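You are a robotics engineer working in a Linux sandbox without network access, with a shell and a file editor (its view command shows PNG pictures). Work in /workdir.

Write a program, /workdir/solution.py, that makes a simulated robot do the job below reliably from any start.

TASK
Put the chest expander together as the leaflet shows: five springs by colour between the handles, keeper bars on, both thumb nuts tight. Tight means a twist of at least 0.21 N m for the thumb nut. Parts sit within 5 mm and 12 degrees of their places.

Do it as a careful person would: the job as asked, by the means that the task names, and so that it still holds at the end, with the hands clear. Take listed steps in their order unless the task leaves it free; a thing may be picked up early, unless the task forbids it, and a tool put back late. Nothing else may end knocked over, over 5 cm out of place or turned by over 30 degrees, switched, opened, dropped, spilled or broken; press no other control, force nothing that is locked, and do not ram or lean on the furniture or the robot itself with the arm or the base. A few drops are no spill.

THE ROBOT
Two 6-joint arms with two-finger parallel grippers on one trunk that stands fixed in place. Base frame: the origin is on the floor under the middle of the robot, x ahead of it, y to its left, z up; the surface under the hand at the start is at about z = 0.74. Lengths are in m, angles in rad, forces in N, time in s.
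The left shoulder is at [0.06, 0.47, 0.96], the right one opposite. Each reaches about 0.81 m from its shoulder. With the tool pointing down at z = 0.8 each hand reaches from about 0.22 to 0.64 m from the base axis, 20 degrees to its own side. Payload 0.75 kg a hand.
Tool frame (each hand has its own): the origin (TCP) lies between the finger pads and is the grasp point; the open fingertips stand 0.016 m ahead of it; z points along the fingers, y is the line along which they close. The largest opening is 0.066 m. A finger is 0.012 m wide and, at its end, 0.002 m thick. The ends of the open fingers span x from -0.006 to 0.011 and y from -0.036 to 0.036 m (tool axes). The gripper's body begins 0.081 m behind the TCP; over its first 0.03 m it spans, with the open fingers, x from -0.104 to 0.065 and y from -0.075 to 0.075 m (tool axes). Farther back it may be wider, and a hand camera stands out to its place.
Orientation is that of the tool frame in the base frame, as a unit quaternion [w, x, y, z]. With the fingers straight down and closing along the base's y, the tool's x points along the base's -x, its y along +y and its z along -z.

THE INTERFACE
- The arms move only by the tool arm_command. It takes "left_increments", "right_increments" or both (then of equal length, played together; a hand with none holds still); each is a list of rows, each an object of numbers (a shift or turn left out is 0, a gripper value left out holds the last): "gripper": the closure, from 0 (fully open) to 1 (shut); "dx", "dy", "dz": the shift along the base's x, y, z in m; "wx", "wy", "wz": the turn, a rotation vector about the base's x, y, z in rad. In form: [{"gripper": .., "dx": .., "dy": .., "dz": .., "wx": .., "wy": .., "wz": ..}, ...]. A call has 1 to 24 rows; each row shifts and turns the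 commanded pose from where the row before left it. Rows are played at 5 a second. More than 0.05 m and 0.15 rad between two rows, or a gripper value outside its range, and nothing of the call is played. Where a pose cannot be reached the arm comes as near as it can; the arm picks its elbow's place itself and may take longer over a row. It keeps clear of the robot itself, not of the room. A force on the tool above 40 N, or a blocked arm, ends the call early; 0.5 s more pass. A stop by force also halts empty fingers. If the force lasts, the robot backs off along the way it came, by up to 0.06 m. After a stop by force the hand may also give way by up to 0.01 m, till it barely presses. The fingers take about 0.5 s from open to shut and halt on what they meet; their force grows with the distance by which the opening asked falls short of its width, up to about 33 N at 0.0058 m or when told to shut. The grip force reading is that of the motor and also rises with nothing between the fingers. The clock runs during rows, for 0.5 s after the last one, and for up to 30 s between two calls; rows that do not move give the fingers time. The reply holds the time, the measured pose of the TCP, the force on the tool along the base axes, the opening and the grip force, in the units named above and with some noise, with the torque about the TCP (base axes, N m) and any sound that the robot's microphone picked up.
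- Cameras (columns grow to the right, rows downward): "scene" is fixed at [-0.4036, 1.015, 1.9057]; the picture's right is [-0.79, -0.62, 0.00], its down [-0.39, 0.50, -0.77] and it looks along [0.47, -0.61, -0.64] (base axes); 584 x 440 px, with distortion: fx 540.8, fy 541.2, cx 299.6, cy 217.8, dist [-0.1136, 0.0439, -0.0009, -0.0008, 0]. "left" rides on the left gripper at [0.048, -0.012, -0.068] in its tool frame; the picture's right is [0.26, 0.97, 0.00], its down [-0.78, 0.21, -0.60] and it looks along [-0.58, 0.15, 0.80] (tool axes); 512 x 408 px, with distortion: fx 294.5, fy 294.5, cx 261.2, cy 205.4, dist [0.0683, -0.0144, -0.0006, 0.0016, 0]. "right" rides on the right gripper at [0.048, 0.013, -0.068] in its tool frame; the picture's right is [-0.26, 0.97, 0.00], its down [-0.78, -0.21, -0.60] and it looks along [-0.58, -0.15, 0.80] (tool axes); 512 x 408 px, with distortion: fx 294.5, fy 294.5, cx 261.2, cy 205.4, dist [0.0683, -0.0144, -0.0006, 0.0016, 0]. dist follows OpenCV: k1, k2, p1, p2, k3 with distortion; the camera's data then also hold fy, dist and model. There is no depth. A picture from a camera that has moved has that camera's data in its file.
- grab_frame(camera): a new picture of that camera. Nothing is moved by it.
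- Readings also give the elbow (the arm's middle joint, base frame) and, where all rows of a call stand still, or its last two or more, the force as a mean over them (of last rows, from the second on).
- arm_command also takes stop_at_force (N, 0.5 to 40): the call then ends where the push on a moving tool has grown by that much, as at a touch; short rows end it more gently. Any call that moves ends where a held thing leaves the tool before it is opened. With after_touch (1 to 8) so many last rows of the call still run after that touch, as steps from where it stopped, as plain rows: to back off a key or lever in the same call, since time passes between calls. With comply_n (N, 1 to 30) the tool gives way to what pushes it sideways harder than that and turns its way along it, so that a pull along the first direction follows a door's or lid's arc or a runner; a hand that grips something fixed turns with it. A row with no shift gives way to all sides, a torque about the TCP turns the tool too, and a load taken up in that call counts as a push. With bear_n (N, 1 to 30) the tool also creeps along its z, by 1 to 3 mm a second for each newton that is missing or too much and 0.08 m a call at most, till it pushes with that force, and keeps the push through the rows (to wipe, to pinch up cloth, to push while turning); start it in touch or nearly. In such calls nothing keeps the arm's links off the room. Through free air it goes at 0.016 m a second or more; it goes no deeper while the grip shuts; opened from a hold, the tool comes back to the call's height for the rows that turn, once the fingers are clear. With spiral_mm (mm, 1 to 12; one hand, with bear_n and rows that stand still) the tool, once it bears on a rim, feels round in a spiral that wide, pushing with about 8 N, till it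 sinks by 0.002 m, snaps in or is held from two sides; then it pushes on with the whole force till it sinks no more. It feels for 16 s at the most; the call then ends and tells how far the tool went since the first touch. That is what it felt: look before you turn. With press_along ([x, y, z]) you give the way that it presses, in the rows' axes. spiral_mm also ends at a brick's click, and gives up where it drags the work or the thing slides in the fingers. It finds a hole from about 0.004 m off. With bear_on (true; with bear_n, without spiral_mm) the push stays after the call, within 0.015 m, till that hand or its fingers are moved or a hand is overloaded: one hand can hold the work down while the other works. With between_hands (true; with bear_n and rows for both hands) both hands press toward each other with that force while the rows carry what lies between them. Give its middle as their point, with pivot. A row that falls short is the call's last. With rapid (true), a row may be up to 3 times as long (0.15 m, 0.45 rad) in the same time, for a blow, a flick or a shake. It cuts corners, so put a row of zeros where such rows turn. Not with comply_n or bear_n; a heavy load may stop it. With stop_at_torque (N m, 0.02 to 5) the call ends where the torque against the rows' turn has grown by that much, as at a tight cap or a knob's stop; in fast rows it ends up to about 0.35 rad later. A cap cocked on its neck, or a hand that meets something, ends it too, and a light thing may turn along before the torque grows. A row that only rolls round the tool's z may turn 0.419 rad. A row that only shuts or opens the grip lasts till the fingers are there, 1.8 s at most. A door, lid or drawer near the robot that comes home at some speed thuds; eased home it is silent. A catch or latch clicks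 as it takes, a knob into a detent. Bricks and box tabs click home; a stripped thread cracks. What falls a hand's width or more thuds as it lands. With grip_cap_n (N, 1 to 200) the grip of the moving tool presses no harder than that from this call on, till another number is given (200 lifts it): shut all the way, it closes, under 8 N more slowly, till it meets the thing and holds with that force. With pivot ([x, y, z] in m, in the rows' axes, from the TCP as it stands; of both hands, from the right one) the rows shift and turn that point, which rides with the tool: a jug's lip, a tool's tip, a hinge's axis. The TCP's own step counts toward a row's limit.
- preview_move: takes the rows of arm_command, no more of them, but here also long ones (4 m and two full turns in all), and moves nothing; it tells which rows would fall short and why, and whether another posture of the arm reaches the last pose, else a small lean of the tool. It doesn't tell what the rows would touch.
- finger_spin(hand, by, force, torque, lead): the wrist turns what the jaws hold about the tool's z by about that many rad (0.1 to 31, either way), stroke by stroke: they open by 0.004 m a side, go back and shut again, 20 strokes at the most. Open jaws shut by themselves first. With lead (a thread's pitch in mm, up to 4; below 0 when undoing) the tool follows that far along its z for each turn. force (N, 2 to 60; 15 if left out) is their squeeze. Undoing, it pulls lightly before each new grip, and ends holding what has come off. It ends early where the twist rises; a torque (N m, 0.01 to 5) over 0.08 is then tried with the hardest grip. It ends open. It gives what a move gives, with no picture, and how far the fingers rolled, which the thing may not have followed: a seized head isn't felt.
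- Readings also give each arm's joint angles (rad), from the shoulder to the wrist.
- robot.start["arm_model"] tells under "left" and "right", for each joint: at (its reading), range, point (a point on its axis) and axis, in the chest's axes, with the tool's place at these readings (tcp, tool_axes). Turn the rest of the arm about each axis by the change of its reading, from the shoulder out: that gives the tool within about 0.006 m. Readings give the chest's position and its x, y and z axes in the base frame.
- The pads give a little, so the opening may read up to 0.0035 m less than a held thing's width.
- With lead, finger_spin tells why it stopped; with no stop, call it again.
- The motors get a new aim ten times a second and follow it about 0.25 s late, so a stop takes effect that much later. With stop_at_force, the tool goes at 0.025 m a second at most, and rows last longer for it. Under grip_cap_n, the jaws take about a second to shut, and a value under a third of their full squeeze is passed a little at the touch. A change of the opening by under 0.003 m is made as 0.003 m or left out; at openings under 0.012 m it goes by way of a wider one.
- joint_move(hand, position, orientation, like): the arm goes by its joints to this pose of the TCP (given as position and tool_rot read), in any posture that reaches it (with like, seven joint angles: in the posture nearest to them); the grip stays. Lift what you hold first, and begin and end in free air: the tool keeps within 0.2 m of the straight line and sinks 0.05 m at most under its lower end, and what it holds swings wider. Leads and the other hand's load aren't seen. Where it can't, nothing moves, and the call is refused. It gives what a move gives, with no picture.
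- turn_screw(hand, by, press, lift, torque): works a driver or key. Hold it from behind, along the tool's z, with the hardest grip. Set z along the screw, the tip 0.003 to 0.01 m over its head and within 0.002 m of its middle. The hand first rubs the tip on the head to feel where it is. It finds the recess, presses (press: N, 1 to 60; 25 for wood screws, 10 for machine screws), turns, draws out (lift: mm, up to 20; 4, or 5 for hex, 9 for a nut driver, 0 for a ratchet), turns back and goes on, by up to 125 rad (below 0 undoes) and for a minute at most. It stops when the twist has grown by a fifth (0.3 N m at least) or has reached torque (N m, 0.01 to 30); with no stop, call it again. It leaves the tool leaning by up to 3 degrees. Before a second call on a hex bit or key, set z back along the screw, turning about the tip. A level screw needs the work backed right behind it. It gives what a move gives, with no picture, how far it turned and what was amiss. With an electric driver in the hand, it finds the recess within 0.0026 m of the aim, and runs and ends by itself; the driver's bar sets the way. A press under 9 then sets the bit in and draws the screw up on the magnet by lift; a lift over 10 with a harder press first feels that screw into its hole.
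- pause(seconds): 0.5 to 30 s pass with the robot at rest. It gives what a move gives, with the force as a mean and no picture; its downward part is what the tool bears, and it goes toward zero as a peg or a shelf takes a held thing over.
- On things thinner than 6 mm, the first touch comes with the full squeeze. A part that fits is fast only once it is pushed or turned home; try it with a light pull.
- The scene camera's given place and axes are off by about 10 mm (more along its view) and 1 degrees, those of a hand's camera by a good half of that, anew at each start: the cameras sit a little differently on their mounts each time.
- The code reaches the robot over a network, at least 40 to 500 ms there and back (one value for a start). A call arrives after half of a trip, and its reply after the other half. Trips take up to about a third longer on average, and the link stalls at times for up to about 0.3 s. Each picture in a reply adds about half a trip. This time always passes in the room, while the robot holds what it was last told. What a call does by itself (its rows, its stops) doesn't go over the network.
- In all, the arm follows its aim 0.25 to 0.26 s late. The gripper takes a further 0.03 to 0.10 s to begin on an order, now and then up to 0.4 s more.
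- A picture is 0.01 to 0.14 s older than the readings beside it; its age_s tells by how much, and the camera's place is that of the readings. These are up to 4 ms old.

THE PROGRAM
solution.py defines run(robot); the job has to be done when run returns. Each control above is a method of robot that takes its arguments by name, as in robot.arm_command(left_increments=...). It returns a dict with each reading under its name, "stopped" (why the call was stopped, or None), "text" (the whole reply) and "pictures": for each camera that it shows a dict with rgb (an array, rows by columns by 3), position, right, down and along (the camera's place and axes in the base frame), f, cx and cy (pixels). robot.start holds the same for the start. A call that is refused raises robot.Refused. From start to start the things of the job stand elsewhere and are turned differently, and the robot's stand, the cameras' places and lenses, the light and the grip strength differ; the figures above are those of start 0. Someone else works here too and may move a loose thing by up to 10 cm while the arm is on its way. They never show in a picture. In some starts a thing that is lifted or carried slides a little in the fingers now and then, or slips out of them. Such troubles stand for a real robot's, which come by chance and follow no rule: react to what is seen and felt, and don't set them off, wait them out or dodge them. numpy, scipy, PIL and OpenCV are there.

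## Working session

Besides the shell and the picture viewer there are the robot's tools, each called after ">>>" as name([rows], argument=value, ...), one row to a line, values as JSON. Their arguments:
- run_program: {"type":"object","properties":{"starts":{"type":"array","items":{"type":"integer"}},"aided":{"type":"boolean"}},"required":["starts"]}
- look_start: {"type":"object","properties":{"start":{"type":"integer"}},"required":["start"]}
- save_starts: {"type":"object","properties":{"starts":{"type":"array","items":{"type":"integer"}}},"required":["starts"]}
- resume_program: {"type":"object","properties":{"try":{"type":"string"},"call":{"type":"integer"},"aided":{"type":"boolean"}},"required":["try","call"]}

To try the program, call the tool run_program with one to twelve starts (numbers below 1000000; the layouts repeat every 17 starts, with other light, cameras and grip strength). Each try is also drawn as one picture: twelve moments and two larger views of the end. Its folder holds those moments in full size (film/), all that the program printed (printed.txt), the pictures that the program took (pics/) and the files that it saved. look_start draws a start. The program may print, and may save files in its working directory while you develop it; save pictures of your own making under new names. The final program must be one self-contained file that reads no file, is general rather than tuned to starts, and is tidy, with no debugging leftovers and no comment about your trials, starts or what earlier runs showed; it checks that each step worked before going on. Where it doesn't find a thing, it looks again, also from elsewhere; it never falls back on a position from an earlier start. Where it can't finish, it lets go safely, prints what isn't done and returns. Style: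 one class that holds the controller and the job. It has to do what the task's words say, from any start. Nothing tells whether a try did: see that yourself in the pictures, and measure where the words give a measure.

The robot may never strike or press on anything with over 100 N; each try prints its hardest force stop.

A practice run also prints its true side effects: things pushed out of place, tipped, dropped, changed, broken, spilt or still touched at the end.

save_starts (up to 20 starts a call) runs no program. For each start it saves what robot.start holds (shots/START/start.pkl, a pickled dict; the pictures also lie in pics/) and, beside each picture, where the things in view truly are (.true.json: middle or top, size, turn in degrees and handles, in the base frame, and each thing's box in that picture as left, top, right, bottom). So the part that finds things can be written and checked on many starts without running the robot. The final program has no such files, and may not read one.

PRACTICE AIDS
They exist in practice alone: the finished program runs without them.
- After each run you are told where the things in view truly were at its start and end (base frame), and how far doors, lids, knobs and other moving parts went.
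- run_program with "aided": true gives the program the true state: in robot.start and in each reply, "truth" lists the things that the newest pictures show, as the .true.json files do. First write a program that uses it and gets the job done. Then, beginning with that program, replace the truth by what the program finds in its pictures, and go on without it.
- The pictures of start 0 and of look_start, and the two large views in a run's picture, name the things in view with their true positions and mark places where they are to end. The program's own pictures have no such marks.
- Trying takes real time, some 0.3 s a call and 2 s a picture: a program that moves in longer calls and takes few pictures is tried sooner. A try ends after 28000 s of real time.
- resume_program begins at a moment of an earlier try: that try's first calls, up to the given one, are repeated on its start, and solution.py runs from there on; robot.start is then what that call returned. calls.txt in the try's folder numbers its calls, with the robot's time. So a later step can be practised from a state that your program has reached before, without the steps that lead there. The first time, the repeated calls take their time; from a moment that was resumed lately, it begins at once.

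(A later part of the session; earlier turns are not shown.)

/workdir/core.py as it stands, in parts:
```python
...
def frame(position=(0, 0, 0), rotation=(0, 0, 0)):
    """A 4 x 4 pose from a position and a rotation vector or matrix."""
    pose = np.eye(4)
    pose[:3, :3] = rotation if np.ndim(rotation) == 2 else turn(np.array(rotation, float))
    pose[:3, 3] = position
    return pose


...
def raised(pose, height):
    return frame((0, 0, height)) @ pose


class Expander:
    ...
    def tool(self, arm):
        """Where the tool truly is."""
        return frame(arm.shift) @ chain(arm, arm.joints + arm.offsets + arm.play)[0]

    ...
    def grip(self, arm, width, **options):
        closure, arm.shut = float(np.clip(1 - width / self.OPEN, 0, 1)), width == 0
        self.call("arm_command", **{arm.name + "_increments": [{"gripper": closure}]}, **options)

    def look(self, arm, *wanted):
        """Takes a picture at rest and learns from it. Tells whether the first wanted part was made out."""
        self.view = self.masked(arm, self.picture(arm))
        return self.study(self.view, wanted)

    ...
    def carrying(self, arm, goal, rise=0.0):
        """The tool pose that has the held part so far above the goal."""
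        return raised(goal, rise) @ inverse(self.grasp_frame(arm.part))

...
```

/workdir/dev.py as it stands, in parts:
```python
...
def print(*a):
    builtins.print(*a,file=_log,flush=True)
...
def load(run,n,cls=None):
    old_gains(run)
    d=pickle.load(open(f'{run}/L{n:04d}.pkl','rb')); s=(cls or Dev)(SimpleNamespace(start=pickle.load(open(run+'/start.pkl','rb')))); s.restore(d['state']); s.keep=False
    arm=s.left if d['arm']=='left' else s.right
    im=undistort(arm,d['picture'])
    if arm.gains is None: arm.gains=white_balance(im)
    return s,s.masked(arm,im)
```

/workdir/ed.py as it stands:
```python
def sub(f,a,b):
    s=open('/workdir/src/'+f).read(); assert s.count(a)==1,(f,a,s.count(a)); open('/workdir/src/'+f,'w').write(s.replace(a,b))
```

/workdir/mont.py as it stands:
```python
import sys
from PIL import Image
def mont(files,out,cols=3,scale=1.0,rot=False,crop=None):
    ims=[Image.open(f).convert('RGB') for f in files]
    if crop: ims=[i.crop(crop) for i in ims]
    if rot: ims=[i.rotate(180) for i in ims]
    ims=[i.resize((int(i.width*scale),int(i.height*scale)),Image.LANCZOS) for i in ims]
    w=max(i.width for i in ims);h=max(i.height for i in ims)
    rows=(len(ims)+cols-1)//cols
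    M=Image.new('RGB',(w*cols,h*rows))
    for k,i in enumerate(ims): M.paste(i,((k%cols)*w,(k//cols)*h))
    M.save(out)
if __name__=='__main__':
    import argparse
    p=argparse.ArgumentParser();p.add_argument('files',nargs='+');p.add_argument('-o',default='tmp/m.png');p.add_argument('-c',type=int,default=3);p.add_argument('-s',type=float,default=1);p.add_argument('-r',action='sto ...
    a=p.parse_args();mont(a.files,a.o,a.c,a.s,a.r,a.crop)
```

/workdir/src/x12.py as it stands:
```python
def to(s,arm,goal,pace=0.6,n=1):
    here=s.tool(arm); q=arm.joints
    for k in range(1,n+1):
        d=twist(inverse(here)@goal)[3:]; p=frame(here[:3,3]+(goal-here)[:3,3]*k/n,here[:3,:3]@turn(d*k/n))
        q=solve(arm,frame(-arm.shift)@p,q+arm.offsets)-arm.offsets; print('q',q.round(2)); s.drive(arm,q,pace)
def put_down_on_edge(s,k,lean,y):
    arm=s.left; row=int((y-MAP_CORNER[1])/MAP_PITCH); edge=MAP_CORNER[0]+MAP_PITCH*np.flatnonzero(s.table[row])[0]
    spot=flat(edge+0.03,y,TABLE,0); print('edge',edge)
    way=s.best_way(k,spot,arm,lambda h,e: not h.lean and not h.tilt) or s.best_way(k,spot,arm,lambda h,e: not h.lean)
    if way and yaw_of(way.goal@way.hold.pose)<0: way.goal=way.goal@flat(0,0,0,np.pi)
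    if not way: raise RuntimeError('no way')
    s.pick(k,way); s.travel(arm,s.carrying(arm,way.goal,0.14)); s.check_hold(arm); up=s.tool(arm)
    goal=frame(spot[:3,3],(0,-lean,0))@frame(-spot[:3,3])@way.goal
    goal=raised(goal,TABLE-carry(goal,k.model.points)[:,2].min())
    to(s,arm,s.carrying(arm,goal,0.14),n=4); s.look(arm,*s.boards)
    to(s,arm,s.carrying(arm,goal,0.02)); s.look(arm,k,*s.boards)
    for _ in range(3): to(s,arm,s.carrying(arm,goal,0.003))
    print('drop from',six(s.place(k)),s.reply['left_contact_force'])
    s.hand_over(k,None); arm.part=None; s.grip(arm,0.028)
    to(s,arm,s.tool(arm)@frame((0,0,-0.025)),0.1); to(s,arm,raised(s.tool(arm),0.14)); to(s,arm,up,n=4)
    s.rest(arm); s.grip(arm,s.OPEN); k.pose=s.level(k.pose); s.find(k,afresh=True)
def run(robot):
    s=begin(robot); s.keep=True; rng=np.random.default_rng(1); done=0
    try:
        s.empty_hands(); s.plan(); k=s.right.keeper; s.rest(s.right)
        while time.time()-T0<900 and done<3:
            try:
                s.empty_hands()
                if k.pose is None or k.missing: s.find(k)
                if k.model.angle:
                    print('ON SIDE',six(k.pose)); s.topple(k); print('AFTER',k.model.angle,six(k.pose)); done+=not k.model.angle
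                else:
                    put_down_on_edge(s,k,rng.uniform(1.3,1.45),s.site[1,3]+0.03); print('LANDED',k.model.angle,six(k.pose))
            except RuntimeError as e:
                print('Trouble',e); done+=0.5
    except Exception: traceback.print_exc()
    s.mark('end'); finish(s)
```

>>> run_program(starts=[237,239,244])

```text
start 237: the program ran to its end; ended at 339 s after 169 calls; force stops 0; side effects: exp keeper0 is still touched; picture: runs/036_start237/film.png
truly, at the start (base frame, m): expander handle middle [0.561, 0.233, 0.756], turned -99.0 degrees; expander handle middle [0.476, 0.414, 0.764], turned 87.0 degrees; yellow expander spring middle [0.562, -0.226, 0.759], turned -12.0 degrees; blue expander spring middle [0.57, -0.185, 0.759], turned -12.0 degrees; red expander spring middle [0.536, -0.35, 0.759], turned -12.0 degrees; blue expander spring middle [0.545, -0.308, 0.759], turned -12.0 degrees; yellow expander spring middle [0.553, -0.267, 0.759], turned -12.0 degrees; keeper bar middle [0.598, 0.443, 0.752], turned -3.0 degrees; keeper bar middle [0.652, 0.44, 0.752], turned -3.0 degrees; thumb nut middle [0.434, 0.517, 0.755], turned 53.0 degrees; thumb nut middle [0.516, 0.519, 0.755], turned -93.0 degrees; expander spring board middle [0.553, -0.267, 0.749], turned -102.0 degrees; expander parts board middle [0.538, 0.446, 0.744], turned -93.0 degrees
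truly, at the end (base frame, m): expander handle middle [0.561, 0.233, 0.756], turned -99.0 degrees; expander handle middle [0.476, 0.414, 0.764], turned 87.0 degrees; yellow expander spring middle [0.562, -0.226, 0.759], turned -12.0 degrees; blue expander spring middle [0.57, -0.185, 0.759], turned -12.0 degrees; red expander spring middle [0.536, -0.35, 0.759], turned -12.0 degrees; blue expander spring middle [0.545, -0.308, 0.759], turned -12.0 degrees; yellow expander spring middle [0.553, -0.267, 0.759], turned -12.0 degrees; keeper bar middle [0.361, 0.128, 0.822], turned 178.0 degrees; keeper bar middle [0.653, 0.44, 0.752], turned -3.0 degrees; thumb nut middle [0.434, 0.517, 0.755], turned 53.0 degrees; thumb nut middle [0.516, 0.519, 0.755], turned -93.0 degrees; expander spring board middle [0.553, -0.267, 0.749], turned -102.0 degrees; expander parts board middle [0.538, 0.446, 0.744], turned -93.0 degrees

start 239: the program ran to its end; ended at 405 s after 264 calls; force stops 0; side effects: exp keeper0 is still touched; picture: runs/036_start239/film.png
truly, at the start (base frame, m): expander handle middle [0.56, 0.216, 0.756], turned -99.0 degrees; expander handle middle [0.47, 0.398, 0.764], turned 89.0 degrees; yellow expander spring middle [0.524, -0.228, 0.759], turned 0.0 degrees; blue expander spring middle [0.524, -0.186, 0.759], turned 0.0 degrees; red expander spring middle [0.524, -0.354, 0.759], turned 0.0 degrees; blue expander spring middle [0.524, -0.312, 0.759], turned 0.0 degrees; yellow expander spring middle [0.524, -0.27, 0.759], turned 0.0 degrees; keeper bar middle [0.59, 0.43, 0.752], turned -1.0 degrees; keeper bar middle [0.645, 0.429, 0.752], turned -1.0 degrees; thumb nut middle [0.444, 0.504, 0.755], turned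 43.0 degrees; thumb nut middle [0.496, 0.499, 0.755], turned -58.0 degrees; expander spring board middle [0.524, -0.27, 0.749], turned -90.0 degrees
truly, at the end (base frame, m): expander handle middle [0.56, 0.216, 0.756], turned -99.0 degrees; expander handle middle [0.47, 0.398, 0.764], turned 89.0 degrees; yellow expander spring middle [0.524, -0.228, 0.759], turned 0.0 degrees; blue expander spring middle [0.524, -0.186, 0.759], turned 0.0 degrees; red expander spring middle [0.524, -0.354, 0.759], turned 0.0 degrees; blue expander spring middle [0.524, -0.312, 0.759], turned 0.0 degrees; yellow expander spring middle [0.524, -0.27, 0.759], turned 0.0 degrees; keeper bar middle [0.361, 0.108, 0.835], turned 2.0 degrees; keeper bar middle [0.645, 0.429, 0.752], turned -1.0 degrees; thumb nut middle [0.444, 0.504, 0.755], turned 43.0 degrees; thumb nut middle [0.496, 0.499, 0.755], turned -58.0 degrees; expander spring board middle [0.524, -0.27, 0.749], turned -90.0 degrees; expander parts board middle [0.531, 0.432, 0.744], turned -91.0 degrees; massage ball middle [0.105, -0.735, 0.776], turned 90.0 degrees

start 244: the program ran to its end; ended at 156 s after 89 calls; force stops 0; side effects: exp keeper0 is still touched; picture: runs/036_start244/film.png
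truly, at the start (base frame, m): expander handle middle [0.568, 0.187, 0.756], turned -92.0 degrees; expander handle middle [0.529, 0.347, 0.764], turned 90.0 degrees; yellow expander spring middle [0.56, -0.267, 0.759], turned 7.0 degrees; blue expander spring middle [0.555, -0.226, 0.759], turned 7.0 degrees; red expander spring middle [0.574, -0.393, 0.759], turned 7.0 degrees; blue expander spring middle [0.57, -0.351, 0.759], turned 7.0 degrees; yellow expander spring middle [0.565, -0.309, 0.759], turned 7.0 degrees; keeper bar middle [0.649, 0.382, 0.752], turned 0.0 degrees; keeper bar middle [0.704, 0.382, 0.752], turned 0.0 degrees; thumb nut middle [0.489, 0.454, 0.755], turned -90.0 degrees; thumb nut middle [0.574, 0.457, 0.755], turned -94.0 degrees
truly, at the end (base frame, m): expander handle middle [0.568, 0.187, 0.756], turned -92.0 degrees; expander handle middle [0.529, 0.347, 0.764], turned 90.0 degrees; yellow expander spring middle [0.56, -0.267, 0.759], turned 7.0 degrees; blue expander spring middle [0.555, -0.226, 0.759], turned 7.0 degrees; red expander spring middle [0.574, -0.393, 0.759], turned 7.0 degrees; blue expander spring middle [0.57, -0.351, 0.759], turned 7.0 degrees; yellow expander spring middle [0.565, -0.309, 0.759], turned 7.0 degrees; keeper bar middle [0.414, 0.061, 0.81], turned 4.0 degrees; keeper bar middle [0.704, 0.382, 0.752], turned 0.0 degrees; thumb nut middle [0.489, 0.454, 0.755], turned -90.0 degrees; thumb nut middle [0.574, 0.457, 0.755], turned -94.0 degrees; expander spring board middle [0.565, -0.309, 0.749], turned -83.0 degrees; expander parts board middle [0.589, 0.382, 0.744], turned -90.0 degrees
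```

```bash
cd /workdir; for r in runs/036_*; do echo == $r; grep -v "^   L" $r/log.txt | cut -c1-170 | grep -v "^q "; done
```

```text
== runs/036_start237
13 fingers left 3 1.0
40 fingers right 3 0.99
site [408.  96. 740.   0.   0.  90.]
edge 0.332
77 gripped keeper bar 18.9 [-0.3  0.6  0.8  0.1 -0.2 -0.2]
82 held keeper bar 18.9 [-0.5 -0.1 -0.9 -0.1 -0.1  0.2]
Trouble the left arm does not follow
95 held keeper bar 18.9 [-0.3 -0.1 -1.  -0.1 -0.   0.1]
97 laid keeper bar [-0.5  0.3  2.9  0.2 -0.1  0. ] [-4.5, -0.3, 3.5]
103 lies keeper bar [-1.5 -0.5  0.1  0.   0.   0.1]
edge 0.332
117 gripped keeper bar 18.9 [-0.4 -0.2  3.  -0.1 -0.6 -0.1]
122 held keeper bar 18.9 [ 1.1 -0.  -2.4 -0.   0.3 -0. ]
Trouble the left arm does not follow
135 held keeper bar 18.9 [ 1.1 -0.1 -2.4 -0.1  0.4 -0.1]
137 laid keeper bar [ 0.1 -0.5  3.  -0.3  0.5 -0. ] [-3.5, -0.4, 3.2]
143 lies keeper bar [ 0.8 -0.9  0.  -0.   0.  -0. ]
edge 0.332
156 gripped keeper bar 18.9 [-0.1 -1.1 -1.2  0.6  0.   0.1]
162 held keeper bar 18.9 [-0.4 -0.   0.8 -0.2 -0.  -0.1]
Trouble the left arm does not follow
Trouble the left hand cannot reach [0.34 0.12 0.84]
Trouble the left hand cannot reach [0.34 0.12 0.84]
Trouble the left hand cannot reach [0.34 0.12 0.84]
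MARK end 169 t 339.2
== runs/036_start239
13 fingers left 3 1.0
40 fingers right 3 1.0
site [408.  80. 740.   0.   0.  90.]
edge 0.336
76 gripped keeper bar 19.2 [-0.3  0.7 -1.3 -0.2 -0.2 -0.3]
81 held keeper bar 19.2 [ 1.4 -0.   0.6  0.3 -0.   0.2]
Trouble the left arm does not follow
94 held keeper bar 19.2 [ 1.4 -0.   0.7  0.2  0.   0.1]
96 laid keeper bar [ 1.1  0.4  1.7  0.4 -0.2  0. ] [-7.5, -0.4, 2.9]
102 lies keeper bar [1.6 0.8 0.1 0.  0.  0.2]
edge 0.336
116 gripped keeper bar 19.2 [ 0.3  0.5 -0.3 -0.4  0.2  0. ]
121 held keeper bar 19.2 [ 0.1  0.  -0.2  0.3 -0.3  0. ]
Trouble the left arm does not follow
134 held keeper bar 19.2 [ 0.  -0.  -0.1  0.2 -0.2 -0. ]
138 laid keeper bar [ 0.1 -0.   3.7 -0.   0.1 -0.1] [5.7, -1.2, -1.1]
144 lies keeper bar [-0.2  0.2  0.  -0.   0.   0. ]
edge 0.336
152 rejected keeper bar True 2 3.6 0.69 0.81
Trouble it is not where it was
edge 0.336
173 gripped keeper bar 19.2 [ 0.3 -0.1  0.3  0.1  0.4  0. ]
178 held keeper bar 19.2 [-1.2  0.  -0.1 -0.1 -0.5  0. ]
Trouble the left arm does not follow
191 held keeper bar 19.2 [-1.  -0.  -0.2 -0.1 -0.5 -0. ]
193 laid keeper bar [ 1.   1.1  3.1  0.5  0.1 -0. ] [-5.5, 0.5, 2.4]
199 lies keeper bar [ 1.2  1.3  0.1 -0.   0.   0.1]
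edge 0.336
212 gripped keeper bar 19.2 [ 0.6  0.5 -0.8  0.   0.   0. ]
217 held keeper bar 19.2 [ 0.4  0.   1.2 -0.  -0.   0. ]
Trouble the left arm does not follow
230 held keeper bar 19.2 [ 0.6 -0.   1.  -0.   0.  -0. ]
232 laid keeper bar [-1.2 -0.5  2.1 -0.   0.5 -0.1] [-1.1, -0.5, 2.8]
238 lies keeper bar [-0.2 -0.1  0.  -0.   0.   0. ]
edge 0.336
252 gripped keeper bar 19.2 [-0.3  0.2 -0.5 -0.  -0.  -0.2]
257 held keeper bar 19.2 [ 0.4 -0.   0.1  0.1 -0.1  0.2]
Trouble the left arm does not follow
MARK end 264 t 405.3
== runs/036_start244
13 fingers left 3 1.0
40 fingers right 3 1.0
site [452.  32. 740.   0.   0.  90.]
edge 0.376
74 gripped keeper bar 19.2 [-0.4  0.7 -2.1 -0.2  0.1 -0.1]
79 held keeper bar 19.2 [ 0.5 -0.1  1.6 -0.2 -0.3  0. ]
Trouble the left arm does not follow
Trouble the left hand cannot reach [0.39 0.05 0.84]
Trouble the left hand cannot reach [0.39 0.05 0.84]
Trouble the left hand cannot reach [0.39 0.05 0.84]
Trouble the left hand cannot reach [0.39 0.05 0.84]
Trouble the left hand cannot reach [0.39 0.05 0.84]
MARK end 89 t 155.6
```

```bash
cd /workdir; sed -n '/held/,/Trouble/p' runs/036_start244/log.txt | head -20; cat t11.py; python3 - <<'EOF'
import pickle,numpy as np
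np.set_printoptions(suppress=True,precision=3,linewidth=200)
m=pickle.load(open('runs/036_start244/moves.pkl','rb'))
for e in m[-22:]:
    if 'call' in e: print(e['call'],e['control'],e['stopped'],e['left']['q'],e['left']['aim'],e['left']['F'])
    else: print('    target',e['target'])
EOF
tail -12 runs/036_start244/calls.txt | cut -c1-300
```

```text
79 held keeper bar 19.2 [ 0.5 -0.1  1.6 -0.2 -0.3  0. ]
q [ 0.99  0.54  1.35 -0.34  1.02 -0.43]
q [ 1.1   0.5   1.57 -0.82  0.86  0.02]
q [ 1.2   0.54  1.7  -1.32  0.93  0.52]
q [ 1.26  0.67  1.75 -1.67  1.18  0.86]
   L85 l FAIL *pa-- *da-- ke95/0/1
q [ 1.26  0.99  1.63 -1.74  1.21  1.07]
   L88 l ok *pa-- *da-- *ke89/0/1
q [ 1.26  1.04  1.6  -1.74  1.21  1.09]
Trouble the left arm does not follow
import pickle,numpy as np,sys
from dev import *
run=sys.argv[1]; a,b=map(int,sys.argv[2:4])
d=pickle.load(open(run+'/M_end.pkl','rb')); s=Dev(SimpleNamespace(start=d['start'])); s.restore(d['state'])
m=pickle.load(open(run+'/moves.pkl','rb'))
import builtins
def pos(arm,q):
    arm.joints=q; T=s.tool(arm); return np.r_[T[:3,3]*1e3,np.degrees(yaw_of(T))].round(0).astype(int)
for r in m:
    if 'call' in r and a<=r['call']<=b:
        o=[]
        for arm in s.arms:
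            e=r[arm.name]; o+= [pos(arm,e['q']),np.rint((e['aim']-e['q'])*1e3).astype(int),np.rint(e['F']).astype(int)]
        builtins.print(r['call'],r['control'][:3],'S' if r['stopped'] else ' ',*o)
builtins.print([mm(a.bias) for a in s.arms],[mm(a.band) for a in s.arms])
    target [ 0.162  1.124  0.679 -0.011  1.291 -1.391]
74 arm_command None [ 0.162  1.117  0.684 -0.01   1.288 -1.389] [ 0.162  1.077  0.706 -0.009  1.269 -1.392] [-5.1, -0.1, 0.5]
75 arm_command None [ 0.162  1.052  0.681 -0.01   1.342 -1.389] [ 0.162  1.01   0.675 -0.008  1.342 -1.387] [15.3, -1.6, -5.5]
    target [ 0.162  1.067  0.665 -0.01   1.357 -1.389]
76 arm_command None [ 0.161  1.026  0.637 -0.01   1.421 -1.389] [ 0.162  0.971  0.637 -0.008  1.411 -1.387] [2.2, -0.2, -6.4]
    target [ 0.162  1.021  0.634 -0.01   1.42  -1.389]
77 arm_command None [ 0.873  0.684  1.052 -0.012  1.347 -0.674] [ 0.875  0.678  1.024 -0.007  1.356 -0.673] [-10.4, 13.6, -2.9]
    target [ 0.87   0.709  1.021 -0.011  1.366 -0.678]
78 pause None [ 0.873  0.688  1.045 -0.009  1.354 -0.674] [ 0.875  0.678  1.024 -0.007  1.356 -0.673] [-10.7, 12.9, -2.9]
80 arm_command None [ 0.981  0.548  1.36  -0.332  1.028 -0.426] [ 0.987  0.513  1.356 -0.336  1.025 -0.424] [8.9, -11.5, -2.2]
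    target [ 0.985  0.544  1.351 -0.337  1.024 -0.426]
81 arm_command None [ 1.1    0.496  1.569 -0.812  0.86   0.021] [ 1.108  0.461  1.564 -0.82   0.858  0.023] [6.5, -12.3, -3.3]
    target [ 1.101  0.496  1.567 -0.817  0.861  0.021]
82 arm_command None [ 1.199  0.541  1.695 -1.321  0.932  0.517] [ 1.208  0.532  1.695 -1.331  0.939  0.52 ] [1.7, -2.3, 3.0]
    target [ 1.201  0.543  1.7   -1.323  0.935  0.518]
83 arm_command None [ 1.264  0.67   1.749 -1.679  1.182  0.862] [ 1.273  0.663  1.745 -1.682  1.191  0.862] [1.7, -3.3, 2.7]
    target [ 1.264  0.672  1.745 -1.672  1.184  0.859]
84 pause None [ 1.264  0.67   1.749 -1.679  1.183  0.862] [ 1.273  0.663  1.745 -1.682  1.191  0.862] [1.3, -2.4, 3.7]
86 arm_command None [ 1.265  0.89   1.665 -1.724  1.206  1.019] [ 1.267  0.986  1.594 -1.742  1.216  1.07 ] [-2.0, 8.7, 5.4]
    target [ 1.263  0.993  1.628 -1.739  1.207  1.07 ]
87 pause None [ 1.265  0.89   1.665 -1.724  1.206  1.019] [ 1.267  0.986  1.594 -1.742  1.216  1.07 ] [-1.8, 8.8, 5.3]
89 arm_command None [ 1.265  0.89   1.663 -1.723  1.206  1.019] [ 1.261  1.129  1.532 -1.761  1.218  1.137] [-1.4, 8.3, 4.7]
78 137.8 s pause
79 138.0 s grab_frame
80 140.6 s arm_command
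81 143.7 s arm_command
82 146.8 s arm_command
83 149.2 s arm_command
84 150.4 s pause
85 150.6 s grab_frame
86 152.8 s arm_command
87 154.1 s pause
88 154.2 s grab_frame
89 155.6 s arm_command
```

```bash
cd /workdir; python3 - <<'EOF'
import sys; sys.path.insert(0,'/workdir')
from ed import sub
sub('x12.py','''    to(s,arm,s.carrying(arm,goal,0.14),n=4); s.look(arm,*s.boards)
    to(s,arm,s.carrying(arm,goal,0.02)); s.look(arm,k,*s.boards)
    for _ in range(3): to(s,arm,s.carrying(arm,goal,0.003))
''','''    to(s,arm,s.carrying(arm,goal,0.14),n=4)
    to(s,arm,s.carrying(arm,goal,0.075))
''')
sub('x12.py','s.grip(arm,0.028)','s.grip(arm,s.OPEN)')
sub('x12.py','to(s,arm,s.tool(arm)@frame((0,0,-0.025)),0.1); to(s,arm,raised(s.tool(arm),0.14))','to(s,arm,s.tool(arm)@frame((0,0,-0.025)),1); to(s,arm,raised(s.tool(arm),0.07))')
sub('x12.py','edge+0.03,','edge+0.085,')
sub('x12.py','rng.uniform(1.3,1.45),s.site[1,3]+0.03','rng.uniform(0.9,1.55),s.site[1,3]+0.0')
sub('x12.py',"rng=np.random.default_rng(1)","rng=np.random.default_rng(int(robot.start['left_position'][0]*1e4))")
sub('x12.py',"print('edge',edge)","print('edge',edge,'lean',lean)")
sub('x12.py',"<900 and done<3","<1100 and done<2")
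EOF
python3 build.py z_dev.py x12.py
```

```text
(no output)
```

>>> run_program(starts=[237,239,244])

```text
start 237: the program ran to its end; ended at 1146 s after 554 calls; force stops 0; side effects: none; picture: runs/037_start237/film.png
truly, at the start (base frame, m): expander handle middle [0.561, 0.233, 0.756], turned -99.0 degrees; expander handle middle [0.476, 0.414, 0.764], turned 87.0 degrees; yellow expander spring middle [0.562, -0.226, 0.759], turned -12.0 degrees; blue expander spring middle [0.57, -0.185, 0.759], turned -12.0 degrees; red expander spring middle [0.536, -0.35, 0.759], turned -12.0 degrees; blue expander spring middle [0.545, -0.308, 0.759], turned -12.0 degrees; yellow expander spring middle [0.553, -0.267, 0.759], turned -12.0 degrees; keeper bar middle [0.598, 0.443, 0.752], turned -3.0 degrees; keeper bar middle [0.652, 0.44, 0.752], turned -3.0 degrees; thumb nut middle [0.434, 0.517, 0.755], turned 53.0 degrees; thumb nut middle [0.516, 0.519, 0.755], turned -93.0 degrees; expander spring board middle [0.553, -0.267, 0.749], turned -102.0 degrees; expander parts board middle [0.538, 0.446, 0.744], turned -93.0 degrees
truly, at the end (base frame, m): expander handle middle [0.561, 0.233, 0.756], turned -99.0 degrees; expander handle middle [0.476, 0.414, 0.764], turned 87.0 degrees; yellow expander spring middle [0.562, -0.226, 0.759], turned -12.0 degrees; blue expander spring middle [0.57, -0.185, 0.759], turned -12.0 degrees; red expander spring middle [0.536, -0.35, 0.759], turned -12.0 degrees; blue expander spring middle [0.545, -0.308, 0.759], turned -12.0 degrees; yellow expander spring middle [0.553, -0.267, 0.759], turned -12.0 degrees; keeper bar middle [0.464, 0.596, 0.744], turned -88.0 degrees; keeper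 bar middle [0.652, 0.44, 0.752], turned -3.0 degrees; thumb nut middle [0.434, 0.517, 0.755], turned 53.0 degrees; thumb nut middle [0.516, 0.519, 0.755], turned -93.0 degrees; expander parts board middle [0.538, 0.446, 0.744], turned -93.0 degrees; expander spring board middle [0.553, -0.267, 0.749], turned -102.0 degrees; washing basket middle [0.86, 0.577, 0.785], turned -180.0 degrees; white t-shirt middle [0.872, 0.57, 0.781], its own corners (two of the hem, then the upper outer ends) [[0.876, 0.651, 0.745], [0.895, 0.57, 0.745], [0.771, 0.553, 0.745], [0.943, 0.629, 0.747]], the middle of its top edge [0.812, 0.485, 0.746], 16% lying open

start 239: the program ran to its end; ended at 619 s after 395 calls; force stops 0; side effects: none; picture: runs/037_start239/film.png
truly, at the start (base frame, m): expander handle middle [0.56, 0.216, 0.756], turned -99.0 degrees; expander handle middle [0.47, 0.398, 0.764], turned 89.0 degrees; yellow expander spring middle [0.524, -0.228, 0.759], turned 0.0 degrees; blue expander spring middle [0.524, -0.186, 0.759], turned 0.0 degrees; red expander spring middle [0.524, -0.354, 0.759], turned 0.0 degrees; blue expander spring middle [0.524, -0.312, 0.759], turned 0.0 degrees; yellow expander spring middle [0.524, -0.27, 0.759], turned 0.0 degrees; keeper bar middle [0.59, 0.43, 0.752], turned -1.0 degrees; keeper bar middle [0.645, 0.429, 0.752], turned -1.0 degrees; thumb nut middle [0.444, 0.504, 0.755], turned 43.0 degrees; thumb nut middle [0.496, 0.499, 0.755], turned -58.0 degrees; expander spring board middle [0.524, -0.27, 0.749], turned -90.0 degrees
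truly, at the end (base frame, m): expander handle middle [0.56, 0.216, 0.756], turned -99.0 degrees; expander handle middle [0.47, 0.398, 0.764], turned 89.0 degrees; yellow expander spring middle [0.524, -0.228, 0.759], turned 0.0 degrees; blue expander spring middle [0.524, -0.186, 0.759], turned 0.0 degrees; red expander spring middle [0.524, -0.354, 0.759], turned 0.0 degrees; blue expander spring middle [0.524, -0.312, 0.759], turned 0.0 degrees; yellow expander spring middle [0.524, -0.27, 0.759], turned 0.0 degrees; keeper bar middle [0.378, 0.076, 0.744], turned 2.0 degrees; keeper bar middle [0.645, 0.429, 0.752], turned -1.0 degrees; thumb nut middle [0.444, 0.504, 0.755], turned 43.0 degrees; thumb nut middle [0.496, 0.499, 0.755], turned -58.0 degrees; expander spring board middle [0.524, -0.27, 0.749], turned -90.0 degrees; expander parts board middle [0.53, 0.432, 0.744], turned -91.0 degrees; massage ball middle [0.105, -0.735, 0.776], turned 90.0 degrees

start 244: the program ran to its end; ended at 230 s after 168 calls; force stops 0; side effects: exp keeper0 is still touched; picture: runs/037_start244/film.png
truly, at the start (base frame, m): expander handle middle [0.568, 0.187, 0.756], turned -92.0 degrees; expander handle middle [0.529, 0.347, 0.764], turned 90.0 degrees; yellow expander spring middle [0.56, -0.267, 0.759], turned 7.0 degrees; blue expander spring middle [0.555, -0.226, 0.759], turned 7.0 degrees; red expander spring middle [0.574, -0.393, 0.759], turned 7.0 degrees; blue expander spring middle [0.57, -0.351, 0.759], turned 7.0 degrees; yellow expander spring middle [0.565, -0.309, 0.759], turned 7.0 degrees; keeper bar middle [0.649, 0.382, 0.752], turned 0.0 degrees; keeper bar middle [0.704, 0.382, 0.752], turned 0.0 degrees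; thumb nut middle [0.489, 0.454, 0.755], turned -90.0 degrees; thumb nut middle [0.574, 0.457, 0.755], turned -94.0 degrees
truly, at the end (base frame, m): expander handle middle [0.568, 0.187, 0.756], turned -92.0 degrees; expander handle middle [0.529, 0.347, 0.764], turned 90.0 degrees; yellow expander spring middle [0.56, -0.267, 0.759], turned 7.0 degrees; blue expander spring middle [0.555, -0.226, 0.759], turned 7.0 degrees; red expander spring middle [0.574, -0.393, 0.759], turned 7.0 degrees; blue expander spring middle [0.57, -0.351, 0.759], turned 7.0 degrees; yellow expander spring middle [0.565, -0.309, 0.759], turned 7.0 degrees; keeper bar middle [0.644, 0.384, 0.824], turned 0.0 degrees; keeper bar middle [0.704, 0.382, 0.752], turned 0.0 degrees; thumb nut middle [0.489, 0.454, 0.755], turned -90.0 degrees; thumb nut middle [0.574, 0.457, 0.755], turned -94.0 degrees; expander parts board middle [0.589, 0.382, 0.744], turned -90.0 degrees; washing basket middle [0.91, 0.527, 0.785], turned 180.0 degrees; white t-shirt middle [0.922, 0.52, 0.781], its own corners (two of the hem, then the upper outer ends) [[0.926, 0.6, 0.745], [0.945, 0.52, 0.745], [0.821, 0.503, 0.745], [0.993, 0.578, 0.747]], the middle of its top edge [0.862, 0.435, 0.746], 16% lying open; expander spring board middle [0.565, -0.309, 0.749], turned -83.0 degrees; expander leaflet middle [0.89, 0.101, 0.873], turned -78.0 degrees
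```

```bash
cd /workdir; for r in runs/037_*; do echo == $r; grep -v "^   L" $r/log.txt | cut -c1-170 | grep -v "^q \|gripped\|held\|drop from"; done
```

```text
== runs/037_start237
13 fingers left 3 1.0
40 fingers right 3 0.99
site [404.  96. 740.   0.   0.  90.]
edge 0.332 lean 1.0620907270534117
LANDED 0 [411.6  95.2 741.7  -0.1   0.1   0.8]
edge 0.332 lean 0.9741040081903467
107 rejected keeper bar True 3 2.3 0.66 0.66
Trouble it is not where it was
edge 0.332 lean 1.4921044925383855
LANDED 1.5707963267948966 [438.2  95.5 741.2  -0.3   0.2  -0.4]
ON SIDE [438.2  95.5 741.2  -0.3   0.2  -0.4]
171 tipped keeper bar [-0.3 -2.5 -0.3 -0.4  0.2 -0.1] [5.4, -1.5, -2.5]
181 now keeper bar 0 [461.2 587.5 740.2   8.4  -8.9  89.7]
AFTER 0 [461.2 587.5 740.2   8.4  -8.9  89.7]
edge 0.332 lean 0.9732869809409311
LANDED 0 [367.9  95.4 742.   -0.1   0.    0.4]
edge 0.332 lean 1.47129316234904
LANDED 0 [423.   97.5 740.7 -18.9  -0.6 176.6]
edge 0.332 lean 1.3339370436472
LANDED 0 [482.7  95.  741.6  -0.1  -0.2   0.9]
edge 0.332 lean 1.3678374420328436
LANDED 0 [459.   95.  741.2  -0.   -0.7   9.4]
edge 0.332 lean 1.0320337200209937
LANDED 0 [442.1  94.1 741.2   0.   -0.2   4.6]
edge 0.332 lean 1.3111073005581868
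LANDED 0 [410.7  95.  742.   -0.   -0.3   2.2]
edge 0.332 lean 1.4321281027132025
LANDED 0 [397.5  89.8 742.3  -0.   -0.1   1.7]
edge 0.332 lean 1.5315619888737004
LANDED 0 [415.3  91.5 742.5  -0.1  -0.   -0.7]
edge 0.332 lean 1.3857930580451763
LANDED 1.5707963267948966 [406.1  93.1 743.6   0.2   0.7 177.3]
ON SIDE [406.1  93.1 743.6   0.2   0.7 177.3]
544 tipped keeper bar [-1.7  1.3  1.3  0.3  0.6  0.1] [0.4, -0.6, 6.4]
554 now keeper bar 0 [457.8 595.5 740.6   8.7  -9.   91.1]
AFTER 0 [457.8 595.5 740.6   8.7  -9.   91.1]
MARK end 554 t 1144.7
== runs/037_start239
13 fingers left 3 1.0
40 fingers right 3 0.99
site [408.  80. 740.   0.   0.  90.]
edge 0.336 lean 1.2696117121494437
LANDED 0 [419.3  78.5 738.8 -20.5  -1.2 177. ]
edge 0.336 lean 1.280189375545422
LANDED 0 [411.7  77.2 740.7   0.    0.1   3.3]
edge 0.336 lean 1.4710143011692551
Trouble the fingers do not get to it
edge 0.336 lean 1.4997951790107402
  SOUND 181 ['heard: thud']
LANDED 1.5707963267948966 [495.   85.8 740.6  -0.5  -0.2   0.2]
ON SIDE [495.   85.8 740.6  -0.5  -0.2   0.2]
224 tipped keeper bar [ 1.2 -0.7  1.2  0.2 -0.   0.2] [3.8, -0.8, -2.6]
234 now keeper bar 0 [464.  570.4 740.7   9.2  -9.7  90.2]
AFTER 0 [464.  570.4 740.7   9.2  -9.7  90.2]
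edge 0.336 lean 1.3695997433291671
LANDED 0 [423.   78.7 739.8  -0.1   0.6   2.7]
edge 0.336 lean 1.0067352805213128
LANDED 0 [452.1  81.3 740.   -0.1   0.1   4.5]
edge 0.336 lean 1.2847190655239888
LANDED 0 [455.1  77.6 740.  -17.9   0.  171.7]
edge 0.336 lean 1.1384615717348436
LANDED 0 [376.9  77.8 740.4   1.2 -13.6   2.8]
edge 0.336 lean 1.3997913823177728
Trouble the fingers do not get to it
MARK end 395 t 618.5
== runs/037_start244
13 fingers left 3 0.99
40 fingers right 3 0.99
site [448.  32. 740.   0.   0.  90.]
edge 0.376 lean 1.0753402785472888
Trouble the left hand cannot reach [0.46 0.03 0.9 ]
85 laid keeper bar [-0.5 -0.1  2.8 -0.1 -0.7 -0.1] [-0.3, 1.1, 2.6]
91 lies keeper bar [ 0.   0.3  0.1 -0.  -0.  -0.2]
edge 0.376 lean 1.0447013849464237
Trouble the left hand cannot reach [0.46 0.03 0.9 ]
116 laid keeper bar [ 0.1  1.1  3.8  0.3 -0.5 -0.1] [5.1, 0.0, -1.8]
122 lies keeper bar [ 0.1  1.1  0.   0.  -0.  -0.1]
edge 0.376 lean 1.5279715994398804
Trouble the left hand cannot reach [0.46 0.03 0.9 ]
150 laid keeper bar [-1.8  0.1  1.5  0.3  0.2 -0. ] [-10.9, 2.6, -2.8]
156 lies keeper bar [-1.1  0.6 -0.   0.   0.  -0. ]
edge 0.376 lean 1.2133941614090926
Trouble the left hand cannot reach [0.46 0.03 0.9 ]
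MARK end 168 t 229.9
```

```bash
cd /workdir; grep -n -B9 -A3 "fingers do not\|not where it was" runs/037_start239/log.txt runs/037_start237/log.txt | grep -v -- "-q " | cut -c19-190; grep -B6 "18.9  -0.6\|20.5  -1.2\|181 now" runs/037_start23[79]/log.txt | grep -v -- "-q "| cut -c19-190
```

```text
log.txt-56-   L135 l ok pa100/0/0 *ke99/n/0
log.txt-57-   L138 l ok *ke99/n/0
log.txt-58-LANDED 0 [411.7  77.2 740.7   0.    0.1   3.3]
log.txt-59-edge 0.336 lean 1.4710143011692551
log.txt-60-   L142 l ok *ke99/0/1
log.txt-61-   L145 l ok *ke97/0/1
log.txt:62:Trouble the fingers do not get to it
log.txt-63-edge 0.336 lean 1.4997951790107402
log.txt-64-   L158 l ok *ke100/0/1
log.txt-65-   L161 l ok *ke93/0/3

log.txt-177-   L379 l ok pa100/0/1 *ke100/n/0
log.txt-178-   L382 l ok *ke96/n/0
log.txt-179-LANDED 0 [376.9  77.8 740.4   1.2 -13.6   2.8]
log.txt-180-edge 0.336 lean 1.3997913823177728
log.txt-181-   L386 l ok *ke92/0/1
log.txt-182-   L389 l ok *ke82/0/2
log.txt:183:Trouble the fingers do not get to it
log.txt-184-MARK end 395 t 618.5

log.txt-35-   L97 l ok pa100/0/0 da76/0/1 *ke98/n/0
log.txt-36-   L100 l ok *ke99/n/0
log.txt-37-LANDED 0 [411.6  95.2 741.7  -0.1   0.1   0.8]
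log.txt-38-edge 0.332 lean 0.9741040081903467
log.txt-39-   L104 l ok *ke100/0/1
log.txt-40-107 rejected keeper bar True 3 2.3 0.66 0.66
log.txt-41-   L107 l FAIL *ke--
log.txt:42:Trouble it is not where it was
log.txt-43-   L111 l ok pa100/0/0 *ke99/3/4
log.txt-44-edge 0.332 lean 1.4921044925383855
log.txt-45-   L114 l ok ha93/0/1 *ke100/0/1
log.txt-160 gripped keeper bar 8.6 [ 0.   1.7 -0.9 -0.4  0.2 -0.1]
log.txt-   L168 l ok *ke97/0/3
log.txt-168 held keeper bar 8.6 [-1.2 -0.1  0.6 -1.3 -0.8 -0. ]
log.txt-171 tipped keeper bar [-0.3 -2.5 -0.3 -0.4  0.2 -0.1] [5.4, -1.5, -2.5]
log.txt-   L178 l ok pa100/0/1 *ke92/n/0 th97/0/1 th99/0/1
log.txt-   L181 l ok ha94/0/1 *ke98/n/0 th93/0/1 th96/0/2
log.txt:181 now keeper bar 0 [461.2 587.5 740.2   8.4  -8.9  89.7]

log.txt-   L253 l ok pa100/0/0 *ke98/n/0
log.txt-   L256 l ok ha85/0/1 *ke99/n/0
log.txt:LANDED 0 [423.   97.5 740.7 -18.9  -0.6 176.6]

log.txt-   L98 l ok pa100/0/0 *ke98/n/0
log.txt-   L101 l ok *ke97/n/0
log.txt:LANDED 0 [419.3  78.5 738.8 -20.5  -1.2 177. ]
```

```bash
cd /workdir; python3 t11.py runs/037_start239 143 157 | cut -c1-80; python3 t11.py runs/037_start239 386 396| cut -c1-80; python3 mont.py runs/037_start239/L0145.jpg runs/037_start239/L0382.jpg runs/037_start239/L0386.jpg runs/037_start239/L0389.jpg runs/037_start237/L0107.jpg runs/037_start237/L0181.jpg -c 3 -s 1
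```

```text
143 arm   [411  73 784  93] [-2 -9  3  3 -6 -8] [ 2 -1  3] [ 357 -451  999  180]
144 pau   [411  74 783  93] [ -2 -11   3   3  -5  -8] [1 0 2] [ 357 -451  999  1
146 arm   [410  73 782  93] [ -2 -11  -2  -2   1  -1] [ 2 -3  2] [ 357 -451  999
147 arm   [409  75 778  93] [-2 -9 -5 -2  0  3] [-4  5  3] [ 357 -451  999  180]
148 arm   [410  75 763  94] [  4 -13   7  -4  -5   4] [ 1 -1  3] [ 357 -451  999
149 arm   [410  76 759  94] [ -2 -14  -4   4  -3  -8] [-6  9  3] [ 357 -451  999
150 arm   [410  75 759  93] [ -2 -22  -4   1  -4  -5] [-1  1  1] [ 357 -451  999
151 arm   [410  75 759  93] [ -2 -22  -4  -5   2   5] [ 2 -3 -1] [ 357 -451  999
152 arm   [409  75 758  94] [ -2 -22  -8  -5   4   5] [ 6 -6 -2] [ 357 -451  999
153 arm   [409  77 758  94] [ -2 -38  -5   0  -3  -5] [ 4 -6 -6] [ 357 -451  999
154 arm   [408  77 839  94] [ -2 -36 -12   0   0   1] [ 6 -7 -4] [ 357 -451  999
155 arm   [409  77 841  94] [ -2 -32 -12   2   0  -1] [ 7 -6 -4] [ 357 -451  999
156 arm   [410  75 840  94] [  2 -12  -9  -1   4  -2] [ 6 -5  1] [ 357 -451  999
157 pau   [409  76 840  94] [  1 -12  -9   1  -4  -2] [-4  6  0] [ 357 -451  999
[array([ -2.2, -19.7,  -6.6,   1.2,  -8.6,  -5.5]), array([  1.8, -14.7, -11.8, 
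387 arm   [371  72 784  93] [ -7  -8   3  -2 -12  -1] [ 2 -1  4] [ 357 -451  999
388 pau   [371  73 783  93] [ -7 -11   2  -2 -11  -1] [ 0 -1  4] [ 357 -451  999
390 arm   [372  73 783  93] [ -4 -11   2  -5  -7  -1] [ 0 -2  3] [ 357 -451  999
391 arm   [372  74 777  93] [ -3  -6  -8  -2 -12   1] [-3  6  3] [ 357 -451  999
392 arm   [373  74 761  93] [-5 -6  1  3 -9 -3] [ 1 -2  3] [ 357 -451  999  180]
393 arm   [373  72 761  92] [-2 -2 -7 -2 -5 -5] [-6  7  8] [ 357 -451  999  180]
394 arm   [374  72 761  92] [-2  1 -7 -3  0  4] [-4  5  8] [ 357 -451  999  180]
395 arm   [374  72 761  92] [-2  3 -7  0  2  6] [-1  0  9] [ 357 -451  999  180]
[array([ -2.2, -19.7,  -6.6,   1.2,  -8.6,  -5.5]), array([  1.8, -14.7, -11.8, 
```

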